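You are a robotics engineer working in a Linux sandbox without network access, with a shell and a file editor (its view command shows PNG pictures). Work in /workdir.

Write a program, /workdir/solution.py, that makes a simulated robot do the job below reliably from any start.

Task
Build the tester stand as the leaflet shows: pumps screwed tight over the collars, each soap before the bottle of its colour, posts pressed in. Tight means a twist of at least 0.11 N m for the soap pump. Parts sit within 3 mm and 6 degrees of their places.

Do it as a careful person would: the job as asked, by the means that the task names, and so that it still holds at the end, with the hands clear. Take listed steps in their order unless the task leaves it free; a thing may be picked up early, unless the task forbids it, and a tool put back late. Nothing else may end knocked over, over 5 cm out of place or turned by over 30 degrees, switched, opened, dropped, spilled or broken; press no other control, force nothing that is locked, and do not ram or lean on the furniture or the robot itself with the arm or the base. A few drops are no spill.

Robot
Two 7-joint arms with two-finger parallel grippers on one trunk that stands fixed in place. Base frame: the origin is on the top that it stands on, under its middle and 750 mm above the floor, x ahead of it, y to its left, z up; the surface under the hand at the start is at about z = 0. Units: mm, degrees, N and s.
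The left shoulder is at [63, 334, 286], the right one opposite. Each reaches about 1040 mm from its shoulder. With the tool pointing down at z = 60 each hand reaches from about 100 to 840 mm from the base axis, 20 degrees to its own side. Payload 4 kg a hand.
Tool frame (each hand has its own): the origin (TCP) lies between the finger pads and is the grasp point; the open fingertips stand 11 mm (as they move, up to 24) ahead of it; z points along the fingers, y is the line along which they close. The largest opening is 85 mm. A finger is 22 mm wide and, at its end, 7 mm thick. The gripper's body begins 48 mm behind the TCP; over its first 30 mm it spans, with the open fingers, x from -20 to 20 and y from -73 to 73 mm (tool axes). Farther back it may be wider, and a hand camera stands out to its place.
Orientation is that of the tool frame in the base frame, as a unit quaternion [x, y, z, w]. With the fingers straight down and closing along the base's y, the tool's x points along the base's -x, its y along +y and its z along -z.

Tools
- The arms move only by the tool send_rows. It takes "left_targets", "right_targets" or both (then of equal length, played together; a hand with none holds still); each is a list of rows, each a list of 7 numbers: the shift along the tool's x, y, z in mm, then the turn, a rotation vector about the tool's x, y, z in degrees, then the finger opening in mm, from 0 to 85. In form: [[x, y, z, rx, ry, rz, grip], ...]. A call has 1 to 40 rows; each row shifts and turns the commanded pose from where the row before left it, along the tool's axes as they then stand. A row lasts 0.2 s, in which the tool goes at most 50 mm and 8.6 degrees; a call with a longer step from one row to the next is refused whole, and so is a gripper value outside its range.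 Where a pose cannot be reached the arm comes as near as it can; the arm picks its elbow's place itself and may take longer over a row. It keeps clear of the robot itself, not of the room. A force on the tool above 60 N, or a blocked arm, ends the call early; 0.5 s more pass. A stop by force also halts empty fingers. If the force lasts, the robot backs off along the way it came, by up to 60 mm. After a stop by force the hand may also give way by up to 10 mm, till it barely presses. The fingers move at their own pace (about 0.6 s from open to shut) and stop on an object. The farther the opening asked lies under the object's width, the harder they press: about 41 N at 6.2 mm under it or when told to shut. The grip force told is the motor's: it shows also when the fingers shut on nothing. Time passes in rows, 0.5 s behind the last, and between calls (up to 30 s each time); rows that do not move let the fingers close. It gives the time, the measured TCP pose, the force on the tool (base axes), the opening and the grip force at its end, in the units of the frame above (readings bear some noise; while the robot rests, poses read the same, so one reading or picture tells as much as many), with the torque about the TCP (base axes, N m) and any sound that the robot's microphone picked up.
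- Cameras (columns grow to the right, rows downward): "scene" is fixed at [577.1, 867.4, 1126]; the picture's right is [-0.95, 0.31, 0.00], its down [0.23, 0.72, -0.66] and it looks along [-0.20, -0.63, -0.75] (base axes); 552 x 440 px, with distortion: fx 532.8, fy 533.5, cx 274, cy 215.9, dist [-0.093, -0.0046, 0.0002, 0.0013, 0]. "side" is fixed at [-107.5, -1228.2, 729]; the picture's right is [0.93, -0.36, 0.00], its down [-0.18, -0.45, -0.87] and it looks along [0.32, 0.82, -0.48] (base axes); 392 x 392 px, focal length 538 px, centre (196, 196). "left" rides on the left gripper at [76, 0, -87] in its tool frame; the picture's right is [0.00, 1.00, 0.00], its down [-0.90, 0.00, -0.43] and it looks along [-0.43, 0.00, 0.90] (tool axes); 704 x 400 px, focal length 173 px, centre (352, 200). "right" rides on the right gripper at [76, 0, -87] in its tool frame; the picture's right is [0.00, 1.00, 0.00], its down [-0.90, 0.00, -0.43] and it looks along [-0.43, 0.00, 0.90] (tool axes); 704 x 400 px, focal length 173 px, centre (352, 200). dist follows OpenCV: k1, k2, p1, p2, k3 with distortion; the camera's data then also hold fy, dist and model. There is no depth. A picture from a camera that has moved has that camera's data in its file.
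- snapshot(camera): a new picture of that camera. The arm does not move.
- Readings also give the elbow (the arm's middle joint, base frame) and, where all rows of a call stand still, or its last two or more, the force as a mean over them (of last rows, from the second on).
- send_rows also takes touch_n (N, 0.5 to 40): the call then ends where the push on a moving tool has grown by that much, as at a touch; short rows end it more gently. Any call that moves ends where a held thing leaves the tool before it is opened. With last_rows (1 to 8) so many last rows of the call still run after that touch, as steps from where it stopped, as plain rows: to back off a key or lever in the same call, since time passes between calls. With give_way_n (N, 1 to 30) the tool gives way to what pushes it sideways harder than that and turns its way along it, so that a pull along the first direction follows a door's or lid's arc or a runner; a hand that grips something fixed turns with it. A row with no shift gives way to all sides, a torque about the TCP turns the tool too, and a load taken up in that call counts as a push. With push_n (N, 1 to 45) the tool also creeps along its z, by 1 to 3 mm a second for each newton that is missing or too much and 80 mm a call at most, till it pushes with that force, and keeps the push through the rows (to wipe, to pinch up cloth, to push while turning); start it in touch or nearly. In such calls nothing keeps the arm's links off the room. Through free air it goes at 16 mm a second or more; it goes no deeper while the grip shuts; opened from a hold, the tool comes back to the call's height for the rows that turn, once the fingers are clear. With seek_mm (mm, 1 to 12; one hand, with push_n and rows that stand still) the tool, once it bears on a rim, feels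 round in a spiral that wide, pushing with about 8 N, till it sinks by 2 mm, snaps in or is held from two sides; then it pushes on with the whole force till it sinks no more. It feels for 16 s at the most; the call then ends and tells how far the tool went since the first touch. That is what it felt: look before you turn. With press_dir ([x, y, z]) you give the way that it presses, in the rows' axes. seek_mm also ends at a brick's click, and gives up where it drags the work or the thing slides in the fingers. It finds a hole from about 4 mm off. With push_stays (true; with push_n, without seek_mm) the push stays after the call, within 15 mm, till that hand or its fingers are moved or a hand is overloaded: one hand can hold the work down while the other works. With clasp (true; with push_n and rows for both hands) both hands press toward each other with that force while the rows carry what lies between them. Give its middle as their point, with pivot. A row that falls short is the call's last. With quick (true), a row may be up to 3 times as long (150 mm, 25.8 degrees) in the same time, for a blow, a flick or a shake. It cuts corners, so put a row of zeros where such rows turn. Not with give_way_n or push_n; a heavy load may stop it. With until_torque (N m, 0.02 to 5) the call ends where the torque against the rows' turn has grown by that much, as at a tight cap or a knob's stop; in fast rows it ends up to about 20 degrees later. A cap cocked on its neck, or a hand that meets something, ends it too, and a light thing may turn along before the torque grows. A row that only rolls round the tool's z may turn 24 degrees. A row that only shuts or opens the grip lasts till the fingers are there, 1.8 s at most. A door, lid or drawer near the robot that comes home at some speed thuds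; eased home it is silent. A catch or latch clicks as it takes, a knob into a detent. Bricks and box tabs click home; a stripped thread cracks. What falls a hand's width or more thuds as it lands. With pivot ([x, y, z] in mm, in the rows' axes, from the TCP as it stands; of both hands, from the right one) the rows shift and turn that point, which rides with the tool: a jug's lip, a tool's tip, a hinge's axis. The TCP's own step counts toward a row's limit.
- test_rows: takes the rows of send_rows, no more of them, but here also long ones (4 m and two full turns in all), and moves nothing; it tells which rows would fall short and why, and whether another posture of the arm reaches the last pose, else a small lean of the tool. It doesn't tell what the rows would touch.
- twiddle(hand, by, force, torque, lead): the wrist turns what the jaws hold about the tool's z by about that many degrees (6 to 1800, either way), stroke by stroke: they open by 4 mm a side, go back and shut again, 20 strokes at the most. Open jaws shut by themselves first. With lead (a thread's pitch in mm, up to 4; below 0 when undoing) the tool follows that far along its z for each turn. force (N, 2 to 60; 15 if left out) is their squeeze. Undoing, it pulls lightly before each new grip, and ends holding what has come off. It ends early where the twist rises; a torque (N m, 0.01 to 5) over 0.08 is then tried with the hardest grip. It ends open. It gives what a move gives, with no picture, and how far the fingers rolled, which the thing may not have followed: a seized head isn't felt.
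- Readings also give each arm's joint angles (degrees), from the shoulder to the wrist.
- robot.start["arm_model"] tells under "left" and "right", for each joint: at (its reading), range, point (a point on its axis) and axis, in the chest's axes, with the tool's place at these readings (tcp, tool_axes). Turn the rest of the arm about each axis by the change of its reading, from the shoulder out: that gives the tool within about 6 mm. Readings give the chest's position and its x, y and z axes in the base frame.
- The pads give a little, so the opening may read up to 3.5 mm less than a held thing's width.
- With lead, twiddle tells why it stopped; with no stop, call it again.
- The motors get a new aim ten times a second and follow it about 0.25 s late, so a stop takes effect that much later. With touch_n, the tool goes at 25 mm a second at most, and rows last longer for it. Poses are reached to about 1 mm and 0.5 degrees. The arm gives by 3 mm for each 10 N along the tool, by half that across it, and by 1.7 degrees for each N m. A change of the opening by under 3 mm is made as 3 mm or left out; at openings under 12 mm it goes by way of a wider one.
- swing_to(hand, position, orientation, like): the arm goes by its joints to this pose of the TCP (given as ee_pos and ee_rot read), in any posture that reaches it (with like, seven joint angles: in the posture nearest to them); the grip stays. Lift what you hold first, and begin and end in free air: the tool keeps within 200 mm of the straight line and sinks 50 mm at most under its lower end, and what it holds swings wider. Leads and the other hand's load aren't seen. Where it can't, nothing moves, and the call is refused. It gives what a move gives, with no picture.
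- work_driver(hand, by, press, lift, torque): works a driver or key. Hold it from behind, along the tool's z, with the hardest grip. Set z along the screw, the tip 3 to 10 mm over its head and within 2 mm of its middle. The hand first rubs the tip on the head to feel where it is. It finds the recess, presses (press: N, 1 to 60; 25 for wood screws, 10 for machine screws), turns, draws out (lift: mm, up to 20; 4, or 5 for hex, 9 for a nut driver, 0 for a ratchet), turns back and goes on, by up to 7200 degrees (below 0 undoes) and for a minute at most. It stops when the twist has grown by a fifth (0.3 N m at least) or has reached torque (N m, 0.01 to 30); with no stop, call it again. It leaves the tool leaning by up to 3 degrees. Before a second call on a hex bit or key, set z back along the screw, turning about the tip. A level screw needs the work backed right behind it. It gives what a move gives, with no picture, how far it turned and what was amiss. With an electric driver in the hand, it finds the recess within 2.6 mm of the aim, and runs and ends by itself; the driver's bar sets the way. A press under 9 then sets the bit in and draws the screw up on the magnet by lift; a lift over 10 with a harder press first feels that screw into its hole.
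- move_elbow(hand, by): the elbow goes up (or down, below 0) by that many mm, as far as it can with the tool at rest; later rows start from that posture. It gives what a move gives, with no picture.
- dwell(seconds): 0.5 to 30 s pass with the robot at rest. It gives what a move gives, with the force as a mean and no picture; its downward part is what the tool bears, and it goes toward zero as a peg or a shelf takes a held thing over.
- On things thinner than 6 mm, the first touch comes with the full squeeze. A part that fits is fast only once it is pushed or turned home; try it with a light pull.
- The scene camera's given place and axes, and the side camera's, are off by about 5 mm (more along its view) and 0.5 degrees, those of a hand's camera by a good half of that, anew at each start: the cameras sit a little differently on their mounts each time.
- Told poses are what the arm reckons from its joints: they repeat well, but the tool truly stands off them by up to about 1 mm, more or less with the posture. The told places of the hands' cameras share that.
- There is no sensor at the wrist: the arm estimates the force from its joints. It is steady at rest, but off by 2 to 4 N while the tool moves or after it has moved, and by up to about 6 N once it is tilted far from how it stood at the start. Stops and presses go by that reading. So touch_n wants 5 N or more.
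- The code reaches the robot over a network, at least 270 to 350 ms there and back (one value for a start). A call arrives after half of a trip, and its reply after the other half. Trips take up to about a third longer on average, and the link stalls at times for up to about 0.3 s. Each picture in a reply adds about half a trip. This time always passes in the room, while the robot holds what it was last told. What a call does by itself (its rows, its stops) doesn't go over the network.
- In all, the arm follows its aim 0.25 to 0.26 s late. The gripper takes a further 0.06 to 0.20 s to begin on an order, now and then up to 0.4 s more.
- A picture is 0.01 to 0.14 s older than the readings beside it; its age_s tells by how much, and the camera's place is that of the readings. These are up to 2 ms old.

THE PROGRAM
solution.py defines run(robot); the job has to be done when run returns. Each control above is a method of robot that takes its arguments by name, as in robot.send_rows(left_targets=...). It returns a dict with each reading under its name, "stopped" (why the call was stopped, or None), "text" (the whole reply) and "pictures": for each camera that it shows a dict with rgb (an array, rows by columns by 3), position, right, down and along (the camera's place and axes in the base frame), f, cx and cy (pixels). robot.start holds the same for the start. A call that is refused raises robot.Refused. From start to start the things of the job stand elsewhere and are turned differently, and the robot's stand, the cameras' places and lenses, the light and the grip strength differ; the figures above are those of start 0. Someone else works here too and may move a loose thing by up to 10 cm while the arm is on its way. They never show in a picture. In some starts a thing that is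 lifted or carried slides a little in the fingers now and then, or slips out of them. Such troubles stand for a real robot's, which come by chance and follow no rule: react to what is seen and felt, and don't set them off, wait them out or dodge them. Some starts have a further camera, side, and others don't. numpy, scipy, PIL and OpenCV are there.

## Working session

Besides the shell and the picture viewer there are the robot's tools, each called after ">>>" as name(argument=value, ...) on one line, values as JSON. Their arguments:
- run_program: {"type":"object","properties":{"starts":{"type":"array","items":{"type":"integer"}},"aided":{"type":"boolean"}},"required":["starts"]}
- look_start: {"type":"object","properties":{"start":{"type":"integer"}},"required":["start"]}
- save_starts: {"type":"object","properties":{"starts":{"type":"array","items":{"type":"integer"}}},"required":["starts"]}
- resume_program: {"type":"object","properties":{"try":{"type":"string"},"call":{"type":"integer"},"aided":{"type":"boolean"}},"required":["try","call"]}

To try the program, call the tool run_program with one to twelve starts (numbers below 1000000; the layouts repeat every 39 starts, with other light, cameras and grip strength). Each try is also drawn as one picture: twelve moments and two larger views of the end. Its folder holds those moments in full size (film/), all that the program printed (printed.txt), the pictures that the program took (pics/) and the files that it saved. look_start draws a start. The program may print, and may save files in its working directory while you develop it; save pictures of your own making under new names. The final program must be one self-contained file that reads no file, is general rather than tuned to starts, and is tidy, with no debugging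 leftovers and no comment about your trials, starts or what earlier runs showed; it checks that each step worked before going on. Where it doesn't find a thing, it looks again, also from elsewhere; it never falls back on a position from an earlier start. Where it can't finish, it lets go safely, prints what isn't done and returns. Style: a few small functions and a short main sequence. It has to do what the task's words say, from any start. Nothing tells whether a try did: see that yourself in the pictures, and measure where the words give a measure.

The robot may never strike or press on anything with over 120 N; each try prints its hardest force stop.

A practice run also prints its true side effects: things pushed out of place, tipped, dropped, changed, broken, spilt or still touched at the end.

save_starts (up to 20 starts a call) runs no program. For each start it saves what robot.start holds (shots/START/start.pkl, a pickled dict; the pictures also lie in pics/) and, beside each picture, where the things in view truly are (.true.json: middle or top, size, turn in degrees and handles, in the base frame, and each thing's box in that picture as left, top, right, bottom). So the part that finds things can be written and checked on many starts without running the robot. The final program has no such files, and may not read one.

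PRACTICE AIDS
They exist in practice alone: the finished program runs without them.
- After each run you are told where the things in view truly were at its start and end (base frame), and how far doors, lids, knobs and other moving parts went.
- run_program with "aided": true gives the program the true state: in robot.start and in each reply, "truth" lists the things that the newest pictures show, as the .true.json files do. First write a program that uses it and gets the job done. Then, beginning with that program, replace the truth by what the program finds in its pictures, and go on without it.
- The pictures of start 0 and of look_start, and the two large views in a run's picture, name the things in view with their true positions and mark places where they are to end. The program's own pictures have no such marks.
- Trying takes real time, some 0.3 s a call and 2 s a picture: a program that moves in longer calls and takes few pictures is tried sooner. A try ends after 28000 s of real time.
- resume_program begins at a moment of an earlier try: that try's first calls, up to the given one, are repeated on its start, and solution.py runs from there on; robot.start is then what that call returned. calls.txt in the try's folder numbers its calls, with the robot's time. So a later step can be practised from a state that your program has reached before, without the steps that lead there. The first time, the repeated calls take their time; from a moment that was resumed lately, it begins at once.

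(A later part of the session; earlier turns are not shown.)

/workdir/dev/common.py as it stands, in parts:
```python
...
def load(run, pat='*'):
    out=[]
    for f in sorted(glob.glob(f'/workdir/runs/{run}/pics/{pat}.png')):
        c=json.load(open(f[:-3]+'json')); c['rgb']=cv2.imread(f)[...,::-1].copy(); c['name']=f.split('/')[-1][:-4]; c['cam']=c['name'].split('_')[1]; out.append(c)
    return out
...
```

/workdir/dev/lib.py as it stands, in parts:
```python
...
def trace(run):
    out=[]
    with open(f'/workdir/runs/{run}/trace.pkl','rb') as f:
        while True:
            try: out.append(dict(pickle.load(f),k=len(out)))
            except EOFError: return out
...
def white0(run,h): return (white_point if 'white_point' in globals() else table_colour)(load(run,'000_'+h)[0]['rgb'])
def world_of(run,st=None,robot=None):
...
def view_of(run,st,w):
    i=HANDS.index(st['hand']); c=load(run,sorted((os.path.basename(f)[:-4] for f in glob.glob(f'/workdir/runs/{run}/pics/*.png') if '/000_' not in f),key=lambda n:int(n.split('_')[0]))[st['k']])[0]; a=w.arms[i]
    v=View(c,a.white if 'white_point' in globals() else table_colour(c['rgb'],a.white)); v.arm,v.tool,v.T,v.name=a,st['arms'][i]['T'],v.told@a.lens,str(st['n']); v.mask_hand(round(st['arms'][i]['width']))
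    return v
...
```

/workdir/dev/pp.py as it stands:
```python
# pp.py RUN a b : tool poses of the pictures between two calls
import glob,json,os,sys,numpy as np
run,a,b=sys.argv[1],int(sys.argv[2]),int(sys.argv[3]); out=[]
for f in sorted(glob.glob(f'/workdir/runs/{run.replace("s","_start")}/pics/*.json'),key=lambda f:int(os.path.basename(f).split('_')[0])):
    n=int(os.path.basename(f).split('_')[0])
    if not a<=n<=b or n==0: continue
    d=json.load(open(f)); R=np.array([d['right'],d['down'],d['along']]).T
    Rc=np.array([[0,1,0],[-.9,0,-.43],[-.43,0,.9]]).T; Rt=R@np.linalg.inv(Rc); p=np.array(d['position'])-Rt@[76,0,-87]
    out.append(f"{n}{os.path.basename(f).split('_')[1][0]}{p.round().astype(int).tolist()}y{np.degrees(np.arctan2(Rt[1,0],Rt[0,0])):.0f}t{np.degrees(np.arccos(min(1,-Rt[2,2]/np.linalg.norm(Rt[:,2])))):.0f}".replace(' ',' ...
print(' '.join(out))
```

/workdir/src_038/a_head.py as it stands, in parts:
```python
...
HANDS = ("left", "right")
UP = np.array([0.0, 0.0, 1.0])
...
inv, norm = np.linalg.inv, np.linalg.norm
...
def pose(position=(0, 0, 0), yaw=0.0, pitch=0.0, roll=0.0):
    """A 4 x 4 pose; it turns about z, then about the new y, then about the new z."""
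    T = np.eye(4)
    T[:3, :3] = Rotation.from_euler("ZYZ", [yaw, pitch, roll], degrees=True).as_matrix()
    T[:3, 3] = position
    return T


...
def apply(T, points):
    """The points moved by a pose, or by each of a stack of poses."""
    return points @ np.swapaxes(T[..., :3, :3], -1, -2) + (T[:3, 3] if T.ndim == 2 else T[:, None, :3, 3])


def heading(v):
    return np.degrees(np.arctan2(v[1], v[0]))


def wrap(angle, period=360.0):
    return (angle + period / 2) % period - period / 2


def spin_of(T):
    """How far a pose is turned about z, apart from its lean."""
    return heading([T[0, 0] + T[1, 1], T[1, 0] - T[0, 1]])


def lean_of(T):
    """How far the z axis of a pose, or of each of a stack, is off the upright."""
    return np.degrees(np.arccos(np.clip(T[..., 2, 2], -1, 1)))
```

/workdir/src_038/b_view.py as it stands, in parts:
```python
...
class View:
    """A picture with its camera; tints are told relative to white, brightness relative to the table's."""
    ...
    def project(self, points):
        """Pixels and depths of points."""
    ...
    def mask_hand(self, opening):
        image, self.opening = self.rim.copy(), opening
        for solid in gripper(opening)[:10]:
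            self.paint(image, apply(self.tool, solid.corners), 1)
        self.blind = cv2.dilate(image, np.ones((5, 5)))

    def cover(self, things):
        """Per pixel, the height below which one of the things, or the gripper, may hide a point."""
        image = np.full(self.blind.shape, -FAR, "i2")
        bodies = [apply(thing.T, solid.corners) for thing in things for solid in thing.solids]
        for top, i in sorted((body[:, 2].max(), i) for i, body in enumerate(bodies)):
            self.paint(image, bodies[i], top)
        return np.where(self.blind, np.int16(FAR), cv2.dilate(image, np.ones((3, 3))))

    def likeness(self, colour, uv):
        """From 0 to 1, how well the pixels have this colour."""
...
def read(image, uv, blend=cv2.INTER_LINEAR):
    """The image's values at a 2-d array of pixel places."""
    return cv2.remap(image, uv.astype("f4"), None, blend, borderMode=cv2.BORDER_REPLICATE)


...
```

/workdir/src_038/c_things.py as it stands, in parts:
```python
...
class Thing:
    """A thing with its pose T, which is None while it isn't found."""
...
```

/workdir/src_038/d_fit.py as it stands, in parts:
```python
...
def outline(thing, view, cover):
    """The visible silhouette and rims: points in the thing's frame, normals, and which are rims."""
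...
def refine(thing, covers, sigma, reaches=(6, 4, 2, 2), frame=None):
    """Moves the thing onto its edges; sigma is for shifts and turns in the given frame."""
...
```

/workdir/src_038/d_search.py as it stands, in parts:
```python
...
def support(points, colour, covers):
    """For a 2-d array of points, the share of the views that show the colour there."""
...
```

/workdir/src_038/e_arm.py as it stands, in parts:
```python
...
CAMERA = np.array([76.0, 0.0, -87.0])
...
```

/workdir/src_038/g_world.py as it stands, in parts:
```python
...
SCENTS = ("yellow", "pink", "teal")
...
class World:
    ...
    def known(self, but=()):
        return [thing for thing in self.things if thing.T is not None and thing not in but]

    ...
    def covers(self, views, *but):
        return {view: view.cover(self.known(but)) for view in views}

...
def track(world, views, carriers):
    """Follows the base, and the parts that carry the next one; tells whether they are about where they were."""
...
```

```bash
cd /workdir; for r in 036_start6 036_start62 036_start68 036_start37; do echo == $r; grep -nE -A9 'plan yellow soap' runs/$r/log.txt | tail -n 11 | cut -c1-190; done; cat > /tmp/s2.py <<'E'
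exec(open('/workdir/dev/lib.py').read())
import re
E=[]
for run in sorted(glob.glob('/workdir/runs/036_start*')):
    run=os.path.basename(run); tr=trace(run)
    log=open(f'/workdir/runs/{run}/log.txt').read()
    for col,name,x in zip(SCENTS,('ginger','lotus','seaweed'),(-106,-34,38)):
        m=re.findall(rf'#(\d+) \S+ \S+ sits {col} soap.*\[([^\]]*)\]\n',log)
        if not m: continue
        st=next(s for s in tr if s['n']>=int(m[-1][0])); T=st['truth']; b=T[0]; B=pose([*b['centre'][:2],0],b['yaw'])
        t=[t for t in T if 'round' in t['name'] and name in t['name']]
        if not t: continue
        d=apply(inv(B),np.array(t[0]['centre']))[:2]-[x,-62.6]
        dd=min((apply(inv(B),np.array(u['centre']))[:2]-[x,-62.6] for u in T if 'dish' in u['name']),key=norm)
        w=world_of(run,st); v=view_of(run,st,w); A=v.tool; R=pose(yaw=-(heading((inv(B)@A)[:,1])-90))[:2,:2]
        soap=next(t for t in w.things if t.kind=='soap' and t.colour==col); dish=min((t for t in w.known() if t.kind=='dish'),key=lambda t:norm(t.centre-soap.centre))
        track(w,[v],[dish]) if 0 else 0
        note=lambda *a:0
        track(w,[v],[dish]); G=w.base.T@pose([x,-62.6,17]); soap.T=G
        m1=refine(soap,w.covers([v],soap),[3,3,0,0,0,0],(6,4,2,2)); me=(inv(G)@soap.T)[:2,3]
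        dish.T=G@pose(-5*UP); m2=refine(dish,w.covers([v],dish),[3,3,0,0,0,0],(4,2,2)); md=(inv(G)@dish.T)[:2,3]
        E.append([*(R@d),*(R@(me-d)),*(R@(md-dd)),*(R@(me-md-(d-dd))),*(R@dd)]); print(run,col,np.array(E[-1]),'%.2f %.2f'%(m1,m2),flush=True)
E=np.array(E); print(len(E),'mean',E.mean(0)*10,'std',E.std(0)*10)
E
timeout 200 python3 /tmp/s2.py
```

```text
== 036_start6
709-#450 t1492 c181 find yellow soap 0.76  [404.8 -437.5 0.0 yaw -31.7 lean 0.0] moved 0.30 2
710:#450 t1492 c182 plan yellow soap [404.8 -437.5 0.0 yaw -31.9 lean 0.0] ERR [-0.2  0.5  0. ] tilt 0 0.15 right [405.3 -437.3 36.4 yaw 28.1 lean 5.0] [352.5 61.6 53.4 yaw 31.4 lean 5.0] 39
711-  451 t1495 r send_  [405.7 -437.0 121.9 yaw 28.0 lean 4.8] w48.7 F[-0.9  0.6  0.8] q3 -0 q7 39 
712-  452 t1500 r send_ {'touch_n': 8} [405.0 -437.4 36.6 yaw 28.1 lean 5.3] w48.7 F[0.8 1.3 1.8] q3 1 q7 37 
713-  453 t1501 r send_  [405.2 -437.2 37.1 yaw 28.0 lean 5.2] w38.9 F[0.7 1.1 2.2] q3 1 q7 37 
714-  454 t1504 r send_ {'touch_n': 9} [405.6 -437.7 81.8 yaw 28.0 lean 5.2] w38.9 F[ 0.3  2.2 -2.6] q3 -0 q7 38 
715-  455 t1510 r send_  [349.4 61.7 180.0 yaw 31.6 lean 5.3] w38.4 F[ 0.  -0.2 -1.2] q3 -9 q7 -24 
716-  456 r look
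717-#456 t1510 c182 hold yellow soap 1.00 ERR [-0.   0.3  0.2] tilt 1 [-0.   0.   0.3] [ 0. -0.] 0
718-#456 t1510 c182 track 0.91 [ 0.5 -0.9] ERR [ 0.2  0.3 -0. ] tilt 0 0.11
719-#456 t1510 c182 host [-0.  -0.1] 
== 036_start62
697-#438 t1465 c187 find yellow soap 0.82  [332.2 -477.5 0.0 yaw -134.9 lean 0.0] moved 0.32 2
698:#438 t1465 c188 plan yellow soap [332.2 -477.4 0.0 yaw -134.9 lean 0.0] ERR [-0.8 -0.4  0. ] tilt 0 0.43 right [332.5 -477.9 36.4 yaw -59.9 lean 5.0] [362.1 103.4 53.4 yaw 30.2 lean 5.0]
699-  439 t1468 r send_  [332.8 -478.2 120.7 yaw -60.0 lean 5.3] w49.2 F[-0.6  0.4 -0.1] q3 20 q7 -15 
700-  440 t1472 r send_ {'touch_n': 8} [332.3 -477.3 37.2 yaw -60.0 lean 5.3] w49.2 F[0.8 0.8 0. ] q3 14 q7 -7 
701-  441 t1474 r send_  [332.4 -477.3 37.4 yaw -60.1 lean 5.3] w38.3 F[ 0.8  0.3 -0.8] q3 14 q7 -7 
702-  442 t1477 r send_ {'touch_n': 9} [332.7 -477.3 81.7 yaw -60.1 lean 5.3] w38.3 F[-0.7 -0.3 -1.5] q3 18 q7 -11 
703-  443 t1483 r send_  [360.1 103.7 173.5 yaw 30.4 lean 5.3] w38.3 F[-0.5 -0.5 -0.4] q3 -7 q7 -26 
704-  444 r look
705-#444 t1483 c188 hold yellow soap 0.98 ERR [-0.   0.6  1.8] tilt 0 [0.1 0.  2.7] [ 0. -0.] 0
706-#444 t1483 c188 track 0.94 [-0.4 -0.6] ERR [ 0.1 -0.2  0. ] tilt 0 0.43
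707-#444 t1483 c188 host [-0.1 -0.1] 
== 036_start68
689-#430 t1408 c170 find yellow soap 0.81  [598.3 -400.4 0.0 yaw 144.1 lean 0.0] moved 0.22 2
690:#430 t1408 c170 plan yellow soap [598.4 -400.4 0.0 yaw 144.6 lean 0.0] ERR [-0.6 -0.4  0. ] tilt 0 0.20 right [598.4 -400.4 36.4 yaw 84.6 lean 0.0] [345.7 62.6 53.4 yaw 43.3 lean 0.0] 39
691-  431 t1410 r send_  [598.4 -400.3 120.0 yaw 84.7 lean 0.0] w49.3 F[ 1.1 -0.6  0.6] q3 -14 q7 84 
692-  432 t1415 r send_ {'touch_n': 8} [599.0 -400.7 37.0 yaw 84.3 lean 0.0] w49.3 F[ 2.  -0.6  1.7] q3 -13 q7 82 
693-  433 t1416 r send_  [598.9 -400.9 36.8 yaw 84.3 lean 0.0] w38.7 F[ 1.9 -0.5  1.6] q3 -13 q7 82 
694-  434 t1420 r send_ {'touch_n': 9} [599.0 -399.8 82.1 yaw 84.3 lean 0.0] w38.7 F[ 1.8 -1.5  0.2] q3 -14 q7 82 
695-  435 t1424 r send_  [343.4 61.7 189.1 yaw 43.7 lean 0.5] w38.7 F[ 1.6 -0.4  1. ] q3 -6 q7 -14 
696-  436 r look
697-#436 t1424 c170 hold yellow soap 0.98 ERR [ 0.8 -0.1  0.7] tilt 1 [ 0.  -0.1  1.4] [-0.  0.] 0
698-#436 t1424 c170 track 0.93 [1. 0.] ERR [ 0.2 -1.2 -0. ] tilt 0 0.05
699-#436 t1424 c170 host [-0.1  0.1] 
== 036_start37
703-#450 t1514 c203 find yellow soap 0.79  [299.7 -421.9 0.0 yaw 41.7 lean 0.0] moved 0.39 2
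704:#450 t1514 c204 plan yellow soap [299.8 -421.9 0.0 yaw 42.0 lean 0.0] ERR [0.8 0.1 0. ] tilt 0 1.22 right [300.3 -422.1 36.4 yaw -18.0 lean 5.0] [360.1 163.3 53.4 yaw 27.8 lean 5.0] 39
705-  451 t1517 r send_  [300.6 -421.7 122.5 yaw -18.8 lean 5.2] w49.2 F[0.3 0.9 0.9] q3 8 q7 5 
706-  452 t1522 r send_ {'touch_n': 8} [299.6 -422.0 35.8 yaw -18.0 lean 5.2] w49.2 F[0.1 0.  1.6] q3 5 q7 9 
707-  453 t1523 r send_  [299.6 -422.0 35.9 yaw -18.0 lean 5.2] w38.8 F[-0.2 -0.2  2.1] q3 5 q7 9 
708-  454 t1527 r send_ {'touch_n': 9} [300.1 -421.6 80.3 yaw -18.0 lean 5.2] w38.8 F[-0.6  1.   0.1] q3 6 q7 7 
709-  455 t1533 r send_  [358.6 162.9 180.5 yaw 27.8 lean 4.8] w38.8 F[-0.5  0.5 -0.1] q3 -9 q7 -33 
710-  456 r look
711-#456 t1533 c204 hold yellow soap 1.00 ERR [-0.   1.   0.5] tilt 1 [-0.1  0.1 -0.1] [ 0. -0.] 0
712-#456 t1533 c204 track 0.95 [0.7 0.6] ERR [0.8 1.1 0. ] tilt 0 0.25
713-#456 t1533 c204 host [-0.1 -0.2] 
036_start17 yellow [-0.7  0.5  1.7 -0.6  1.7 -0.6 -0.  -0.  -0.7  0.5] 0.91 1.00
036_start17 pink [ 0.5  1.1  2.1 -1.   0.8 -0.9  1.3 -0.1  1.2  0.4] 0.85 1.00
036_start17 teal [-0.6  1.1  1.4 -0.3  0.9  0.3  0.5 -0.6 -0.   0.2] 0.83 1.00
036_start18 yellow [-0.7 -0.3  1.6  0.5  0.8  0.2  0.8  0.4 -0.7 -0.3] 0.85 1.00
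036_start18 pink [ 1.6 -0.5  1.3  0.4  0.5  0.3  0.8  0.1 -0.6 -0.9] 0.70 1.00
036_start18 teal [-0.8 -1.3  1.2  0.4 -0.2  0.4  1.4 -0.   0.1 -0.9] 0.85 1.00
036_start37 yellow [-1.6 -1.2  2.9  0.1  1.8 -0.3  1.   0.4 -0.7  0.5] 0.91 1.00
036_start37 pink [-0.8 -0.4  1.9 -0.9  1.1 -0.3  0.8 -0.6 -0.8 -0.4] 0.85 1.00
036_start37 teal [-1.2 -1.7  3.   0.8  0.4  0.4  2.6  0.3  1.4 -0.1] 0.76 1.00
036_start4 yellow [-0.7  1.5  0.5 -1.4  0.5 -1.4  0.   0.  -0.7  1.5] 0.93 1.00
036_start4 pink [-1.4  1.6  3.3 -1.3  0.6 -1.3  2.7  0.1 -0.4  0.6] 0.82 0.68
036_start4 teal [ 1.1  0.4 -0.3 -0.   0.5 -0.6 -0.8  0.6 -0.2 -0.3] 0.85 1.00
036_start42 yellow [ 0.5  1.   0.2 -0.4  1.8 -0.4 -1.6  0.1 -0.4 -0.8] 0.84 1.00
036_start42 pink [ 0.7  0.2  0.2 -1.  -0.3 -0.7  0.5 -0.3  0.7  0.2] 0.80 1.00
036_start42 teal [-0.1 -0.6  1.6  0.2  1.7 -0.6 -0.   0.9 -0.5  0.4] 0.91 0.98
036_start49 yellow [-0.5  0.3  1.8 -1.4  0.9  0.   0.9 -1.4  0.3 -0.2] 0.84 1.00
036_start49 pink [ 0.8 -0.7 -0.2  1.1  0.4 -0.7 -0.6  1.7 -0.1  1.1] 0.72 1.00
036_start49 teal [-0.4 -0.4  0.7 -0.4  0.5 -0.4  0.2 -0.  -0.4  1. ] 0.76 0.99
036_start54 yellow [ 0.4  0.4  1.6 -0.7  0.7 -0.2  0.8 -0.6  1.1 -0.3] 0.91 0.88
036_start54 pink [ 0.8  1.1  1.9 -0.1  0.3 -0.   1.6 -0.1 -0.7 -0.2] 0.66 1.00
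036_start54 teal [-0.2 -0.5  2.6  1.1  1.7  0.8  0.9  0.3 -0.2 -0.5] 0.85 1.00
036_start6 yellow [-2.6  0.1  4.6 -0.3  2.6  0.1  2.  -0.4 -0.4 -0.1] 0.88 1.00
036_start6 pink [-0.7  0.4  3.1 -0.5  2.   0.1  1.1 -0.5  0.  -0.3] 0.70 1.00
036_start62 yellow [-2.7  0.3  3.4 -1.5  2.6 -0.7  0.8 -0.8 -1.3  0.6] 0.89 1.00
036_start62 pink [ 0.1  0.2  0.1 -0.9  0.3 -1.4 -0.2  0.5  0.8  0.9] 0.81 0.90
036_start62 teal [-0.6  0.7  1.6  0.3  0.2  0.3  1.4 -0.   0.1 -0. ] 0.79 1.00
036_start67 yellow [ 1.1 -0.6 -0.3  0.4  0.4  0.6 -0.6 -0.2  0.3 -0.1] 0.79 0.95
036_start67 pink [ 1.   1.8  0.4 -0.4  0.1 -0.6  0.3  0.3  0.5  0.9] 0.77 1.00
036_start67 teal [-0.3 -0.   1.   0.1  0.5 -0.1  0.5  0.2 -0.3 -0. ] 0.78 1.00
036_start68 yellow [ 1.6  0.  -0.8 -0.9 -1.  -1.   0.2  0.2  0.9 -0.7] 0.87 1.00
036_start68 pink [-0.4  0.2  2.8 -0.5  0.4 -1.1  2.4  0.6  1.6  0.2] 0.80 1.00
036_start68 teal [-2.2  0.9  3.5  0.1  0.9 -0.1  2.6  0.2 -0.1  0.2] 0.79 1.00
036_start8 yellow [ 0.8  0.7 -0.6 -0.4  0.8 -0.2 -1.4 -0.2  0.3 -0.2] 0.83 1.00
036_start8 pink [ 1.1 -0.3 -1.3 -0.6  0.2 -0.7 -1.5  0.2  0.4  0.4] 0.84 0.90
036_start8 teal [-0.5 -0.3  0.8 -0.4  1.1  0.  -0.3 -0.4 -0.2  1.1] 0.80 1.00
35 mean [-2.2  1.6 14.1 -3.   8.  -3.2  6.1  0.2  0.1  1.3] std [10.9  8.1 13.7  6.7  7.7  5.7 11.   5.3  6.8  5.9]
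```

```bash
cd /workdir; cat > /tmp/s3.py <<'E'
exec(open('/workdir/dev/lib.py').read())
import re
note=lambda *a:0
_wp=white_point; white_point=lambda rgb,c={}:c.setdefault(rgb[::20,::20].tobytes(),None) if c.get(rgb[::20,::20].tobytes()) is not None else c.__setitem__(rgb[::20,::20].tobytes(),_wp(rgb)) or c[rgb[::20,::20].tobytes()]
E=[]
for run in sorted(glob.glob('/workdir/runs/'+sys.argv[1]+'_start*')):
    run=os.path.basename(run); tr=trace(run)
    log=open(f'/workdir/runs/{run}/log.txt').read()
    for col,name,x in zip(SCENTS,('ginger','lotus','seaweed'),(-106,-34,38)):
        m=re.findall(rf'#(\d+) \S+ \S+ sits {col} soap.*\[([^\]]*)\]\n',log)
        if not m: continue
        st=next(s for s in tr if s['n']>=int(m[-1][0])); T=st['truth']; b=T[0]; B=pose([*b['centre'][:2],0],b['yaw'])
        t=[t for t in T if 'round' in t['name'] and name in t['name']]
        if not t: continue
        d=apply(inv(B),np.array(t[0]['centre']))[:2]-[x,-62.6]
        if norm(d)>6: continue
        dd=min((apply(inv(B),np.array(u['centre']))[:2]-[x,-62.6] for u in T if 'dish' in u['name']),key=norm)
        w=world_of(run,st); P=w.base.T@pose([x,-62.6,12]); used=min((t for t in w.known() if t.kind=='dish'),key=lambda t:norm(t.T[:3,3]-P[:3,3])).T.copy()
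        A=st['arms'][HANDS.index(st['hand'])]['T']; R=pose(yaw=-(heading((inv(B)@A)[:,1])-90))[:2,:2]; row=[*(R@d),*(R@dd)]; M=[]
        for back in (2,1):
            s2=tr[st['k']-back]; w=world_of(run,s2); v=view_of(run,s2,w); dish=min((t for t in w.known() if t.kind=='dish'),key=lambda t:norm(t.T[:3,3]-P[:3,3])); dish.T=used
            M.append(refine(dish,w.covers([v],dish),[3,3,0,0,0,0],(4,2,2))); row+=[*(R@(inv(used)@dish.T)[:2,3])]
        E.append(row); print(run,col,np.array(row),np.array(M)*10,len(outline(dish,v,v.cover(w.known([dish])))[0]),flush=True)
pickle.dump(E,open(f'/tmp/E{sys.argv[1]}.pkl','wb'))
E=np.array(E)
for a,b in [(0,0),(.5,0),(1,0),(0,.5),(0,1),(.35,.35),(.5,.5)]:
    r=E[:,:2]+a*E[:,4:6]+b*E[:,6:8]; print(a,b,'mean',r.mean(0)*10,'std',r.std(0)*10,'max %.1f'%norm(r,axis=1).max(),'vs dish max %.1f'%norm(r-E[:,2:4],axis=1).max())
E
python3 /tmp/s3.py 036 > /tmp/s3a.txt 2>&1 & python3 /tmp/s3.py 032 > /tmp/s3b.txt 2>&1; wait; cat /tmp/s3a.txt; tail -n 9 /tmp/s3b.txt
```

```text
036_start17 yellow [-0.7  0.5 -0.7  0.5  0.9 -0.3 -0.8 -0.1] [10. 10.] 12
036_start17 pink [ 0.5  1.1  1.2  0.4  0.6 -0.5  0.  -0.4] [10. 10.] 11
036_start17 teal [-0.6  1.1 -0.   0.2  0.1  0.4 -0.3  0.2] [10. 10.] 13
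036_start18 yellow [-0.7 -0.3 -0.7 -0.3  0.6 -0.3 -1.6 -0.4] [10. 10.] 13
036_start18 pink [ 1.6 -0.5 -0.6 -0.9 -0.1 -0.1 -1.9 -0.5] [10. 10.] 13
036_start18 teal [-0.8 -1.3  0.1 -0.9  0.7 -0.4 -1.4 -0.4] [10. 10.] 13
036_start37 yellow [-1.6 -1.2 -0.7  0.5  1.6  0.2 -0.9  0.4] [10. 10.] 15
036_start37 pink [-0.8 -0.4 -0.8 -0.4 -0.3 -0.6 -1.4 -0.6] [10. 10.] 13
036_start37 teal [-1.2 -1.7  1.4 -0.1  3.3  0.4 -0.1  0.4] [10.   6.6] 13
036_start4 yellow [-0.7  1.5 -0.7  1.5 -0.8 -0.  -2.4  0.3] [8.6 9.2] 13
036_start4 pink [-1.4  1.6 -0.4  0.6  0.4 -0.1 -0.5 -1.2] [10.   6.4] 13
036_start4 teal [ 1.1  0.4 -0.2 -0.3 -1.1 -1.1  0.   0. ] [9.4 0. ] 7
036_start42 yellow [ 0.5  1.  -0.4 -0.8  1.7 -0.7 -0.3 -1. ] [10. 10.] 13
036_start42 pink [ 0.7  0.2  0.7  0.2  0.2 -0.1  0.   0. ] [10.  0.] 8
036_start42 teal [-0.1 -0.6 -0.5  0.4  0.9  0.1  1.4  0.3] [8.2 7.7] 13
036_start49 yellow [-0.5  0.3  0.3 -0.2  1.3  0.3 -0.7  0.3] [10.   6.1] 15
036_start49 pink [ 0.8 -0.7 -0.1  1.1 -0.4  0.7  0.   0. ] [10.  0.] 9
036_start49 teal [-0.4 -0.4 -0.4  1.   0.2  0.9 -0.7  0.3] [10.   7.6] 14
036_start54 yellow [ 0.4  0.4  1.1 -0.3  1.2 -0.6 -1.  -0.4] [10.  9.] 17
036_start54 pink [ 0.8  1.1 -0.7 -0.2 -0.7  0.5 -2.4  0.1] [10.   9.5] 19
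036_start54 teal [-0.2 -0.5 -0.2 -0.5  1.5  0.   0.   0. ] [10.  0.] 8
036_start6 yellow [-2.6  0.1 -0.4 -0.1  2.4 -0.1  0.2 -0.1] [10. 10.] 11
036_start6 pink [-0.7  0.4  0.  -0.3  2.  -0.4 -0.3 -0.2] [10. 10.] 13
036_start62 yellow [-2.7  0.3 -1.3  0.6  2.1  0.4 -0.4  0.1] [10.   9.9] 14
036_start62 pink [ 0.1  0.2  0.8  0.9  0.5 -0.3 -1.6 -0.3] [10.   9.4] 16
036_start62 teal [-0.6  0.7  0.1 -0.   0.2  0.2 -0.4  0.5] [10.   9.1] 11
036_start67 yellow [ 1.1 -0.6  0.3 -0.1  0.5  0.5 -1.   0.3] [10. 10.] 14
036_start67 pink [ 1.   1.8  0.5  0.9  0.6  0.1 -0.9  0. ] [10. 10.] 12
036_start67 teal [-0.3 -0.  -0.3 -0.   0.2 -0.1 -0.9 -0.2] [10. 10.] 13
036_start68 yellow [ 1.6  0.   0.9 -0.7  0.4 -1.5 -1.  -1.4] [10. 10.] 13
036_start68 pink [-0.4  0.2  1.6  0.2  1.  -0.   0.8  0.1] [10.   9.2] 12
036_start68 teal [-2.2  0.9 -0.1  0.2  0.3  0.5 -0.2  0.1] [10. 10.] 12
036_start8 yellow [ 0.8  0.7  0.3 -0.2  1.  -0.3 -1.2  0.1] [10.  8.] 16
036_start8 pink [ 1.1 -0.3  0.4  0.4 -0.6 -0.1 -1.6 -0. ] [5.8 8.8] 17
036_start8 teal [-0.5 -0.3 -0.2  1.1  1.7  0.8  0.2  0.8] [10. 10.] 13
0 0 mean [-2.2  1.6] std [10.9  8.1] max 2.7 vs dish max 3.0
0.5 0 mean [1.3 1.4] std [9.5 8.1] max 2.4 vs dish max 2.3
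1 0 mean [4.7 1.1] std [10.3  8.9] max 2.5 vs dish max 2.8
0 0.5 mean [-5.5  1.2] std [10.7  8. ] max 2.9 vs dish max 2.9
0 1 mean [-8.8  0.8] std [12.   8.5] max 3.7 vs dish max 2.9
0.35 0.35 mean [-2.1  1.1] std [9.8 8.1] max 2.5 vs dish max 2.3
0.5 0.5 mean [-2.1  0.9] std [10.2  8.5] max 2.9 vs dish max 2.3
032_start5 pink [ 1.8 -0.4  0.4 -0.4 -0.   0.9 -1.2  0.3] [10. 10.] 15
032_start5 teal [ 0.8 -0.7 -0.5 -0.3  0.3  0.  -0.6 -0.4] [10.   8.1] 16
0 0 mean [ 1.4 -0.4] std [12.6  9.4] max 3.9 vs dish max 4.1
0.5 0 mean [ 1.9 -0.3] std [11.6  8.9] max 3.1 vs dish max 3.2
1 0 mean [ 2.3 -0.2] std [12.6  9.7] max 3.0 vs dish max 2.7
0 0.5 mean [-3.5  0.1] std [11.4  8.4] max 2.8 vs dish max 3.0
0 1 mean [-8.4  0.5] std [12.2  8.4] max 3.5 vs dish max 3.0
0.35 0.35 mean [-1.7  0. ] std [11.3  8.6] max 2.5 vs dish max 2.7
0.5 0.5 mean [-3.   0.2] std [11.7  8.9] max 2.7 vs dish max 2.1
```

```bash
cd /workdir; cat > /tmp/s4.py <<'E'
exec(open('/workdir/dev/lib.py').read())
import re
note=lambda *a:0
_wp=white_point; C={}
def white_point(rgb):
    k=rgb[::20,::20].tobytes()
    if k not in C: C[k]=_wp(rgb)
    return C[k]
E=[]
for run in sorted(glob.glob('/workdir/runs/036_start*'))[int(sys.argv[1])::2]:
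    run=os.path.basename(run); tr=trace(run); T=tr[-1]['truth']; b=T[0]; B=pose([*b['centre'][:2],0],b['yaw'])
    for col,name,x in zip(SCENTS,('ginger','lotus','seaweed'),(-106,-34,38)):
        t=[t for t in T if 'round' in t['name'] and name in t['name']]
        if not t: continue
        d=apply(inv(B),np.array(t[0]['centre']))[:2]-[x,-62.6]
        if norm(d)>6: continue
        dd=min((apply(inv(B),np.array(u['centre']))[:2]-[x,-62.6] for u in T if 'dish' in u['name']),key=norm); P=apply(B,np.array([x,-62.6,35]))
        c=[]
        for s in tr:
            if any(k=='soap' and cc==col and p for k,_,cc,p in s['things']):
                cam=apply(s['arms'][HANDS.index(s['hand'])]['T'],CAMERA); r=cam-P; ang=np.degrees(np.arctan2(norm(r[:2]),r[2]))
                if ang<28 and r[2]<330: c.append((ang,r[2],s))
        for ang,h,s in sorted(c,key=lambda c:c[0])[:2]:
            w=world_of(run,s); v=view_of(run,s,w); G=w.base.T@pose([x,-62.6,17])
            soap=next(t for t in w.things if t.kind=='soap' and t.colour==col); dish=min((t for t in w.known() if t.kind=='dish'),key=lambda t:norm(t.centre-soap.centre))
            soap.T=G; dish.T=G@pose(-5*UP)
            m1=refine(soap,{v:v.cover(w.known([soap,dish]))},[3,3,0,0,0,0],(6,4,2,2)); m2=refine(dish,w.covers([v],dish),[3,3,0,0,0,0],(4,2,2))
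            e=(inv(dish.T)@soap.T)[:2,3]-(d-dd); u=(inv(G)@v.T)[:2,3]; R=pose(yaw=-heading(u))[:2,:2]
            print(run,col,'ang %.0f h %.0f'%(ang,h),'true',d-dd,'err(radial)',R@e,'%.2f %.2f'%(m1,m2),len(outline(soap,v,v.cover(w.known([soap,dish])))[0]),len(outline(dish,v,v.cover(w.known([dish])))[0]),flush=True)
E
python3 /tmp/s4.py 0 > /tmp/a.txt 2>&1 & python3 /tmp/s4.py 1 > /tmp/b.txt 2>&1; wait; cat /tmp/a.txt /tmp/b.txt | sort -k4 -n; grep -h -A12 'hold \w* soap' runs/036_start*/log.txt | grep ' short ' | cut -d' ' -f5- | tr '\n' ';'
```

```text
036_start67 teal ang 4 h 207 true [-0.  1.] err(radial) [-0.1  0.2] 0.97 1.00 42 39
036_start18 teal ang 5 h 219 true [ 0.1 -1. ] err(radial) [0.4 0. ] 1.00 1.00 70 70
036_start6 yellow ang 5 h 295 true [-0.9  2. ] err(radial) [-0.1  0.1] 0.66 1.00 44 60
036_start18 teal ang 6 h 164 true [ 0.1 -1. ] err(radial) [ 0.5 -0. ] 1.00 0.84 70 62
036_start67 teal ang 6 h 163 true [-0.  1.] err(radial) [-0.2  0.2] 0.99 1.00 41 38
036_start68 yellow ang 9 h 285 true [1. 0.] err(radial) [-0.8 -0.2] 0.93 1.00 41 40
036_start17 yellow ang 11 h 219 true [0. 0.] err(radial) [-1.4  1.5] 0.53 1.00 66 53
036_start6 pink ang 11 h 295 true [0. 1.] err(radial) [ 1.9 -3.2] 0.69 1.00 39 35
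036_start67 yellow ang 13 h 285 true [ 0. -1.] err(radial) [-1.3 -1.3] 0.71 1.00 42 36
036_start68 yellow ang 13 h 240 true [1. 0.] err(radial) [-2.6  0.4] 0.88 1.00 50 43
036_start17 yellow ang 14 h 172 true [0. 0.] err(radial) [0.7 0.2] 0.86 0.96 70 53
036_start18 pink ang 14 h 319 true [0.7 2.1] err(radial) [ 0.7 -1.4] 0.80 1.00 36 29
036_start18 yellow ang 14 h 319 true [0. 0.] err(radial) [1.4 3.7] 0.66 1.00 41 34
036_start37 yellow ang 14 h 313 true [-2.  -0.1] err(radial) [-0.7  1.1] 0.64 1.00 45 39
036_start4 yellow ang 14 h 298 true [0. 0.] err(radial) [-2.4 -0.6] 0.88 1.00 54 44
036_start42 teal ang 14 h 313 true [-0.1  1. ] err(radial) [-1.3  1.9] 0.55 1.00 38 31
036_start49 teal ang 14 h 320 true [-1.  1.] err(radial) [0.9 2. ] 0.77 1.00 36 31
036_start54 yellow ang 14 h 315 true [0.1 1. ] err(radial) [-0.3  3.7] 0.67 1.00 45 39
036_start6 yellow ang 14 h 233 true [-0.9  2. ] err(radial) [-0.1  2.7] 0.60 1.00 50 44
036_start62 pink ang 14 h 315 true [-0. -1.] err(radial) [1.6 3. ] 0.68 1.00 37 31
036_start62 yellow ang 14 h 315 true [-1.  1.] err(radial) [-0.4  2.8] 0.72 1.00 43 38
036_start67 pink ang 14 h 285 true [-0.  1.] err(radial) [ 1. -3.] 0.67 1.00 39 33
036_start67 yellow ang 14 h 315 true [ 0. -1.] err(radial) [-1.7  0.5] 0.76 1.00 45 38
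036_start8 yellow ang 14 h 316 true [1. 0.] err(radial) [-2.4  0.6] 0.80 1.00 44 38
036_start17 pink ang 15 h 315 true [-0.  1.] err(radial) [ 1.4 -2.2] 0.73 1.00 37 30
036_start37 pink ang 15 h 313 true [0. 0.] err(radial) [1.9 1.8] 0.68 1.00 38 32
036_start54 pink ang 15 h 315 true [0.1 2. ] err(radial) [-0.2  4.4] 0.67 1.00 39 31
036_start54 yellow ang 15 h 222 true [0.1 1. ] err(radial) [ 0.7 -0.8] 0.79 1.00 56 46
036_start6 pink ang 15 h 314 true [0. 1.] err(radial) [1.  3.9] 0.75 1.00 37 30
036_start62 yellow ang 15 h 217 true [-1.  1.] err(radial) [ 0.1 -0.4] 0.84 1.00 55 44
036_start67 pink ang 15 h 315 true [-0.  1.] err(radial) [0.5 4. ] 0.70 1.00 38 31
036_start68 pink ang 15 h 314 true [-0.1  2. ] err(radial) [-0.1 -2.6] 0.67 1.00 38 30
036_start8 pink ang 15 h 316 true [1. 0.] err(radial) [-0.4 -0.9] 0.70 1.00 37 31
036_start49 yellow ang 16 h 271 true [0. 1.] err(radial) [-2.3  1.6] 0.75 1.00 53 44
036_start4 pink ang 17 h 298 true [-1.4  0. ] err(radial) [-3.1 -0.3] 0.80 1.00 42 31
036_start18 yellow ang 19 h 235 true [0. 0.] err(radial) [-0.9 -0.4] 0.80 1.00 50 41
036_start37 yellow ang 19 h 270 true [-2.  -0.1] err(radial) [ 0.6 -0.3] 0.86 1.00 57 44
036_start4 teal ang 20 h 162 true [0.  1.4] err(radial) [0.8 0.4] 0.75 0.91 70 46
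036_start4 yellow ang 20 h 203 true [0. 0.] err(radial) [-0.2  0.5] 0.88 1.00 68 42
036_start42 yellow ang 20 h 191 true [2.  0.1] err(radial) [ 1.1 -0.3] 0.85 1.00 60 44
036_start18 pink ang 21 h 219 true [0.7 2.1] err(radial) [-0.2 -0.2] 0.58 0.00 19 6
036_start4 teal ang 21 h 160 true [0.  1.4] err(radial) [0.8 0.5] 0.73 0.83 70 46
036_start49 pink ang 21 h 320 true [-2.  0.] err(radial) [ 2.7 -3.2] 0.83 0.99 33 26
036_start8 yellow ang 21 h 161 true [1. 0.] err(radial) [ 1.4 -0.4] 0.70 0.83 70 46
036_start4 pink ang 22 h 169 true [-1.4  0. ] err(radial) [0.5 0.6] 0.81 0.95 68 44
036_start42 yellow ang 22 h 172 true [2.  0.1] err(radial) [ 1.2 -0.2] 0.77 1.00 67 44
036_start17 teal ang 23 h 315 true [1. 0.] err(radial) [1.7 2.9] 0.88 0.82 34 25
036_start42 pink ang 23 h 313 true [0. 0.] err(radial) [ 0.9 -2.3] 0.81 1.00 35 25
036_start54 teal ang 23 h 315 true [0. 0.] err(radial) [0.8 2.1] 0.85 0.79 34 24
036_start62 teal ang 23 h 315 true [ 1. -0.] err(radial) [1.9 2.5] 0.82 0.88 33 25
036_start68 teal ang 23 h 314 true [2.  1.1] err(radial) [ 2.1 -0.2] 0.76 0.72 34 26
036_start8 teal ang 23 h 316 true [-1.  1.] err(radial) [ 0.1 -1.4] 0.88 1.00 34 26
036_start37 teal ang 24 h 313 true [-0.1  2. ] err(radial) [-0.2 -0.8] 0.85 0.71 34 26
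036_start49 yellow ang 24 h 324 true [0. 1.] err(radial) [-0.3  2.4] 0.80 1.00 45 34
036_start17 pink ang 25 h 314 true [-0.  1.] err(radial) [-0.4  2.6] 0.81 1.00 40 28
036_start42 teal ang 25 h 314 true [-0.1  1. ] err(radial) [-0.6  1.1] 0.70 0.92 39 29
036_start49 teal ang 25 h 319 true [-1.  1.] err(radial) [0.6 1.2] 0.82 0.97 36 30
036_start54 pink ang 25 h 316 true [0.1 2. ] err(radial) [-0.9  3.1] 0.80 1.00 40 30
036_start62 pink ang 25 h 315 true [-0. -1.] err(radial) [1.5 2. ] 0.86 1.00 39 27
036_start68 pink ang 25 h 314 true [-0.1  2. ] err(radial) [-1.5  2.7] 0.65 1.00 40 29
036_start8 pink ang 25 h 316 true [1. 0.] err(radial) [1.1 3.1] 0.79 1.00 40 30
036_start37 pink ang 26 h 313 true [0. 0.] err(radial) [1.1 1.7] 0.80 1.00 40 31
036_start49 pink ang 26 h 271 true [-2.  0.] err(radial) [-1.5  1.7] 0.66 1.00 44 14
036_start17 teal ang 28 h 277 true [1. 0.] err(radial) [-0.2  0.8] 0.63 0.96 39 32
036_start8 teal ang 28 h 270 true [-1.  1.] err(radial) [0.  1.3] 0.61 1.00 41 35
-0.10 -0.10  [0.  0.3];0.00 0.00  [-0.2 -0.3];-0.10 -0.10  [-0.2  0. ];0.20 0.20  [0.9 0.3];-0.10 -0.10  [-0.   0.4];0.00 0.00  [-0.4  0.5];1.20 1.00  [0.  1.3];-0.20 -0.20  [-0.1  0.5];1.20 1.00  [-0.5  1.3];-0.20 -0.20  [0.6 0.5];1.20 1.00  [0.1 1.8];2.58 2.48  [0.5 0.1];0.40 0.40  [-0.3 -0.8];0.40 0.40  [-0.1 -0.8];0.20 0.20  [-0.2 -0.1];0.20 0.20  [0.7 0.9];-0.30 -0.30  [-0.3  0.1];0.00 0.00  [0.3 0.4];-0.10 -0.10  [0.3 0.6];0.40 0.40  [ 0.7 -0.1];1.00 0.70  [-0.  -0.1];0.20 0.20  [0.5 0.1];-0.00 -0.00  [0.5 0. ];2.53 2.43  [0.6 1.3];1.40 1.10  [-0.   0.1];0.10 0.10  [-0.1 -0.8];2.11 1.91  [-0.8 -0. ];0.30 0.30  [ 0.6 -0.5];0.80 0.80  [-0.1 -0.5];0.10 0.10  [0.3 0.6];0.17 0.17  [-0.3  0. ];0.10 0.10  [ 0.2 -0.3];-0.10 -0.10  [-0.2 -0.1];-0.30 -0.30  [0. 0.];-0.10 -0.10  [-0. -0.];
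```

```bash
cd /workdir; cat > /tmp/n1.py <<'E'
exec(open('/workdir/dev/lib.py').read())
import re
for run in sorted(glob.glob('/workdir/runs/036_start*')+glob.glob('/workdir/runs/032_start*')+glob.glob('/workdir/runs/035_start*')):
    run=os.path.basename(run)
    try: tr=trace(run)
    except Exception: continue
    log=open(f'/workdir/runs/{run}/log.txt').read(); out=[]
    for m in re.finditer(r'#(\d+) \S+ \S+ pump (\S+) (\S+) (\[[^\]]*\]) (\S+) nozzle (\S+)',log):
        st=next((s for s in tr if s['n']>=int(m[1])),None)
        if st is None or not st.get('truth'): continue
        T=st['truth']; cam=apply(st['arms'][HANDS.index(st['hand'])]['T'],CAMERA)
        if 'base' not in T[0]['name']: continue
        for t in T:
            if 'pump' in t['name'] and norm(np.array(t['centre'][:2])-cam[:2])<30 and t['centre'][2]>60:
                out.append('%s:%.1f(%+.1f)'%('T' if float(m[5])<97 else 's',wrap(t['yaw']-T[0]['yaw']),wrap(float(m[6])+90-(t['yaw']-T[0]['yaw']))))
    if out: print(run,*out)
E
python3 /tmp/n1.py; python3 dev/pp.py 038s988 0 2000 | tr ' ' '\n' | grep -E ',18[123]\]' | tr '\n' ' '
```

```text
272l[276,115,182]y-45t0 283l[280,111,182]y-45t0 294l[280,111,182]y-45t0 321l[280,110,183]y-45t0 368l[263,90,182]y33t0 379l[352,201,181]y-107t0 389l[354,202,181]y-106t0 400l[354,201,182]y-106t0 411l[268,87,182]y33t0 434l[354,201,182]y-106t0 477r[293,139,182]y64t0 489r[297,134,182]y63t0 512r[297,134,183]y63t0 542r[412,61,183]y47t0 719l[267,63,183]y92t0 
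```

```bash
cd /workdir; python3 - <<'E'
s=open('/tmp/s4.py').read()
s=s.replace("            print(run,col,'ang","""            out=[]
            for z in (14,18,22):
                g=np.mgrid[-25:25.1:1,-25:25.1:1,z+5:z+6].reshape(3,-1).T; g=g[norm(g[:,:2],axis=1)<25]
                wt=v.likeness(col,v.project(apply(dish.T,g))[0][None])[0]; out+=[*(R@(wt@g[:,:2]/wt.sum()-(d-dd)))]
            E.append([ang,h,*out,*(R@e),wt.sum()/1195])
            if 0: print(run,col,'ang""")+"\npickle.dump(E,open('/tmp/C%s.pkl'%sys.argv[1],'wb'))\n"
open('/tmp/s5.py','w').write(s)
E
python3 /tmp/s5.py 0 & python3 /tmp/s5.py 1; wait; python3 - <<'E'
import pickle,numpy as np
np.set_printoptions(precision=2,suppress=True,linewidth=170)
E=np.array(pickle.load(open('/tmp/C0.pkl','rb'))+pickle.load(open('/tmp/C1.pkl','rb')))
for name,m in (('near',E[:,1]<245),('far',E[:,1]>=245),('nadir',E[:,0]<15)):
    print(name,m.sum(),'mean',E[m,2:].mean(0),'std',E[m,2:].std(0))
print(E[E[:,1]<245])
E
cat > /tmp/n2.py <<'E'
exec(open('/workdir/dev/lib.py').read())
def test(run,B,names,lanes):
  for name in names:
    c=load(run,name+'_*')[0]; v=View(c,white0(run,c['cam'])); v.tool=v.T@inv(np.array([[0,-.9,-.43,76],[1,0,0,0],[0,-.43,.9,-87],[0,0,0,1]])); v.mask_hand(85)
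    base=Thing('base',B); bs=[Thing('bottle',B@pose([x,19,12])) for x in (-106,-34,38)]; ps=[Thing('pump',B@pose([x,19,92],-90)) for x in (-106,-34,38)]
    m=refine(base,{v:v.cover(bs+ps)},[4,4,4,.3,.3,1],(8,5,3,2,2)); out=[]
    for x in lanes:
        p=Thing('pump',base.T@pose([x,19,92],-90)); axis=p.T[:3,3]*[1,1,0]; covers={v:v.cover([])}
        refine(p,covers,[2,2,0,0,0,0],(4,3,2)); axis=p.T[:3,3]*[1,1,0]
        poses=np.array([pose(axis+92*UP,yaw) for yaw in range(0,360,3)])
        spout=support(apply(poses,np.mgrid[15:23:2,-2:3:2,36:37].reshape(3,-1).T),'white',covers).mean(1)
        seen=Thing('pump',poses[gaussian_filter1d(spout,2,mode='wrap').argmax()]); a0=spin_of(inv(base.T)@seen.T)+90
        mm=refine(seen,covers,[1,1,8,3,3,3],(6,4,3,2,2),pose(axis+92*UP)); out.append('%d: %.1f -> %.1f (m %.2f off %.0f lean %.1f)'%(x,a0,spin_of(inv(base.T)@seen.T)+90,mm,norm((v.T[:3,3]-axis)[:2]),lean_of(seen.T)))
    print(name,'%.2f yaw %.1f'%(m,spin_of(base.T)),*out)
if __name__=='__main__': test('038_start988',pose([346,163,0],91),['512','719'],[-106,-34,38])
E
python3 /tmp/n2.py; python3 - <<'E'
from PIL import Image
W=Image.new('RGB',(1400,700))
for i,n in enumerate(['512_right','719_left']): W.paste(Image.open(f'/workdir/runs/038_start988/pics/{n}.png').convert('RGB').crop((282,50,422,190)).resize((700,700),Image.BICUBIC),(700*i,0))
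W.save('/workdir/view/a.png')
E
```

```text
near 19 mean [-0.09 -0.35  0.95 -0.38  1.95 -0.42  0.13  0.24  1.15] std [0.78 1.05 0.86 1.15 1.08 1.24 0.94 0.75 0.06]
far 46 mean [-0.17  0.2   1.12  0.19  2.34  0.17  0.09  0.92  1.16] std [1.1  0.58 1.18 0.59 1.34 0.61 1.34 2.08 0.07]
nadir 29 mean [-0.18  0.04  0.66  0.02  1.5   0.01 -0.18  0.61  1.16] std [0.64 0.58 0.62 0.62 0.7  0.67 1.19 2.06 0.06]
[[ 10.98 218.54   0.67   0.06   1.44   0.05   2.21   0.05  -1.41   1.46   1.17]
 [ 13.53 172.49   0.38   0.05   1.32   0.06   2.27   0.06   0.72   0.23   1.14]
 [ 20.02 191.26  -0.25  -0.43   1.15  -0.44   2.45  -0.46   1.14  -0.28   1.18]
 [ 22.2  171.57  -0.3   -0.45   1.26  -0.44   2.66  -0.43   1.2   -0.2    1.15]
 [ 15.38 222.2    1.21  -0.74   2.25  -0.73   3.28  -0.71   0.67  -0.79   1.18]
 [ 15.17 217.31   0.94  -0.12   2.06  -0.09   3.18  -0.07   0.14  -0.43   1.15]
 [ 13.05 239.92  -0.97   0.29  -0.04   0.29   0.89   0.29  -2.6    0.41   1.13]
 [ 18.67 235.34  -0.12   0.16   1.23   0.17   2.56   0.18  -0.92  -0.37   1.19]
 [ 20.82 219.01  -0.73  -4.05   0.13  -4.4    0.91  -4.76  -0.19  -0.17   1.29]
 [  4.93 219.01   0.35  -0.07   0.64  -0.07   0.93  -0.06   0.38   0.     1.05]
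 [  6.47 164.44   0.21  -0.13   0.59  -0.12   0.98  -0.09   0.5   -0.02   1.02]
 [ 19.62 203.29   0.13   0.6    1.5    0.62   2.8    0.64  -0.2    0.49   1.17]
 [ 22.26 168.57   1.08   0.81   2.64   0.85   4.01   0.9    0.48   0.58   1.19]
 [ 20.26 162.14  -1.4    0.24   0.07   0.26   1.54   0.29   0.77   0.42   1.06]
 [ 21.08 160.01  -1.5    0.28   0.05   0.27   1.59   0.27   0.79   0.47   1.06]
 [ 13.95 233.18  -1.11   0.19  -0.14   0.19   0.82   0.18  -0.05   2.65   1.14]
 [  4.23 206.79  -0.29  -1.49   0.    -1.7    0.29  -1.9   -0.09   0.23   1.21]
 [  5.5  162.67  -0.35  -1.49   0.03  -1.74   0.4   -1.98  -0.17   0.24   1.2 ]
 [ 21.13 160.81   0.37  -0.34   1.9   -0.31   3.32  -0.29   1.37  -0.35   1.16]]
512 0.98 yaw 91.1 -106: 103.9 -> 103.9 (m 0.50 off 145 lean 0.5) -34: 85.9 -> 85.9 (m 0.70 off 73 lean 0.5) 38: 1.9 -> 3.0 (m 1.00 off 6 lean 0.7)
719 0.79 yaw 91.2 -106: 127.8 -> 127.9 (m 0.70 off 105 lean 0.4) -34: 169.8 -> 169.9 (m 0.77 off 64 lean 0.9) 38: 223.8 -> 223.6 (m 0.68 off 86 lean 0.6)
```

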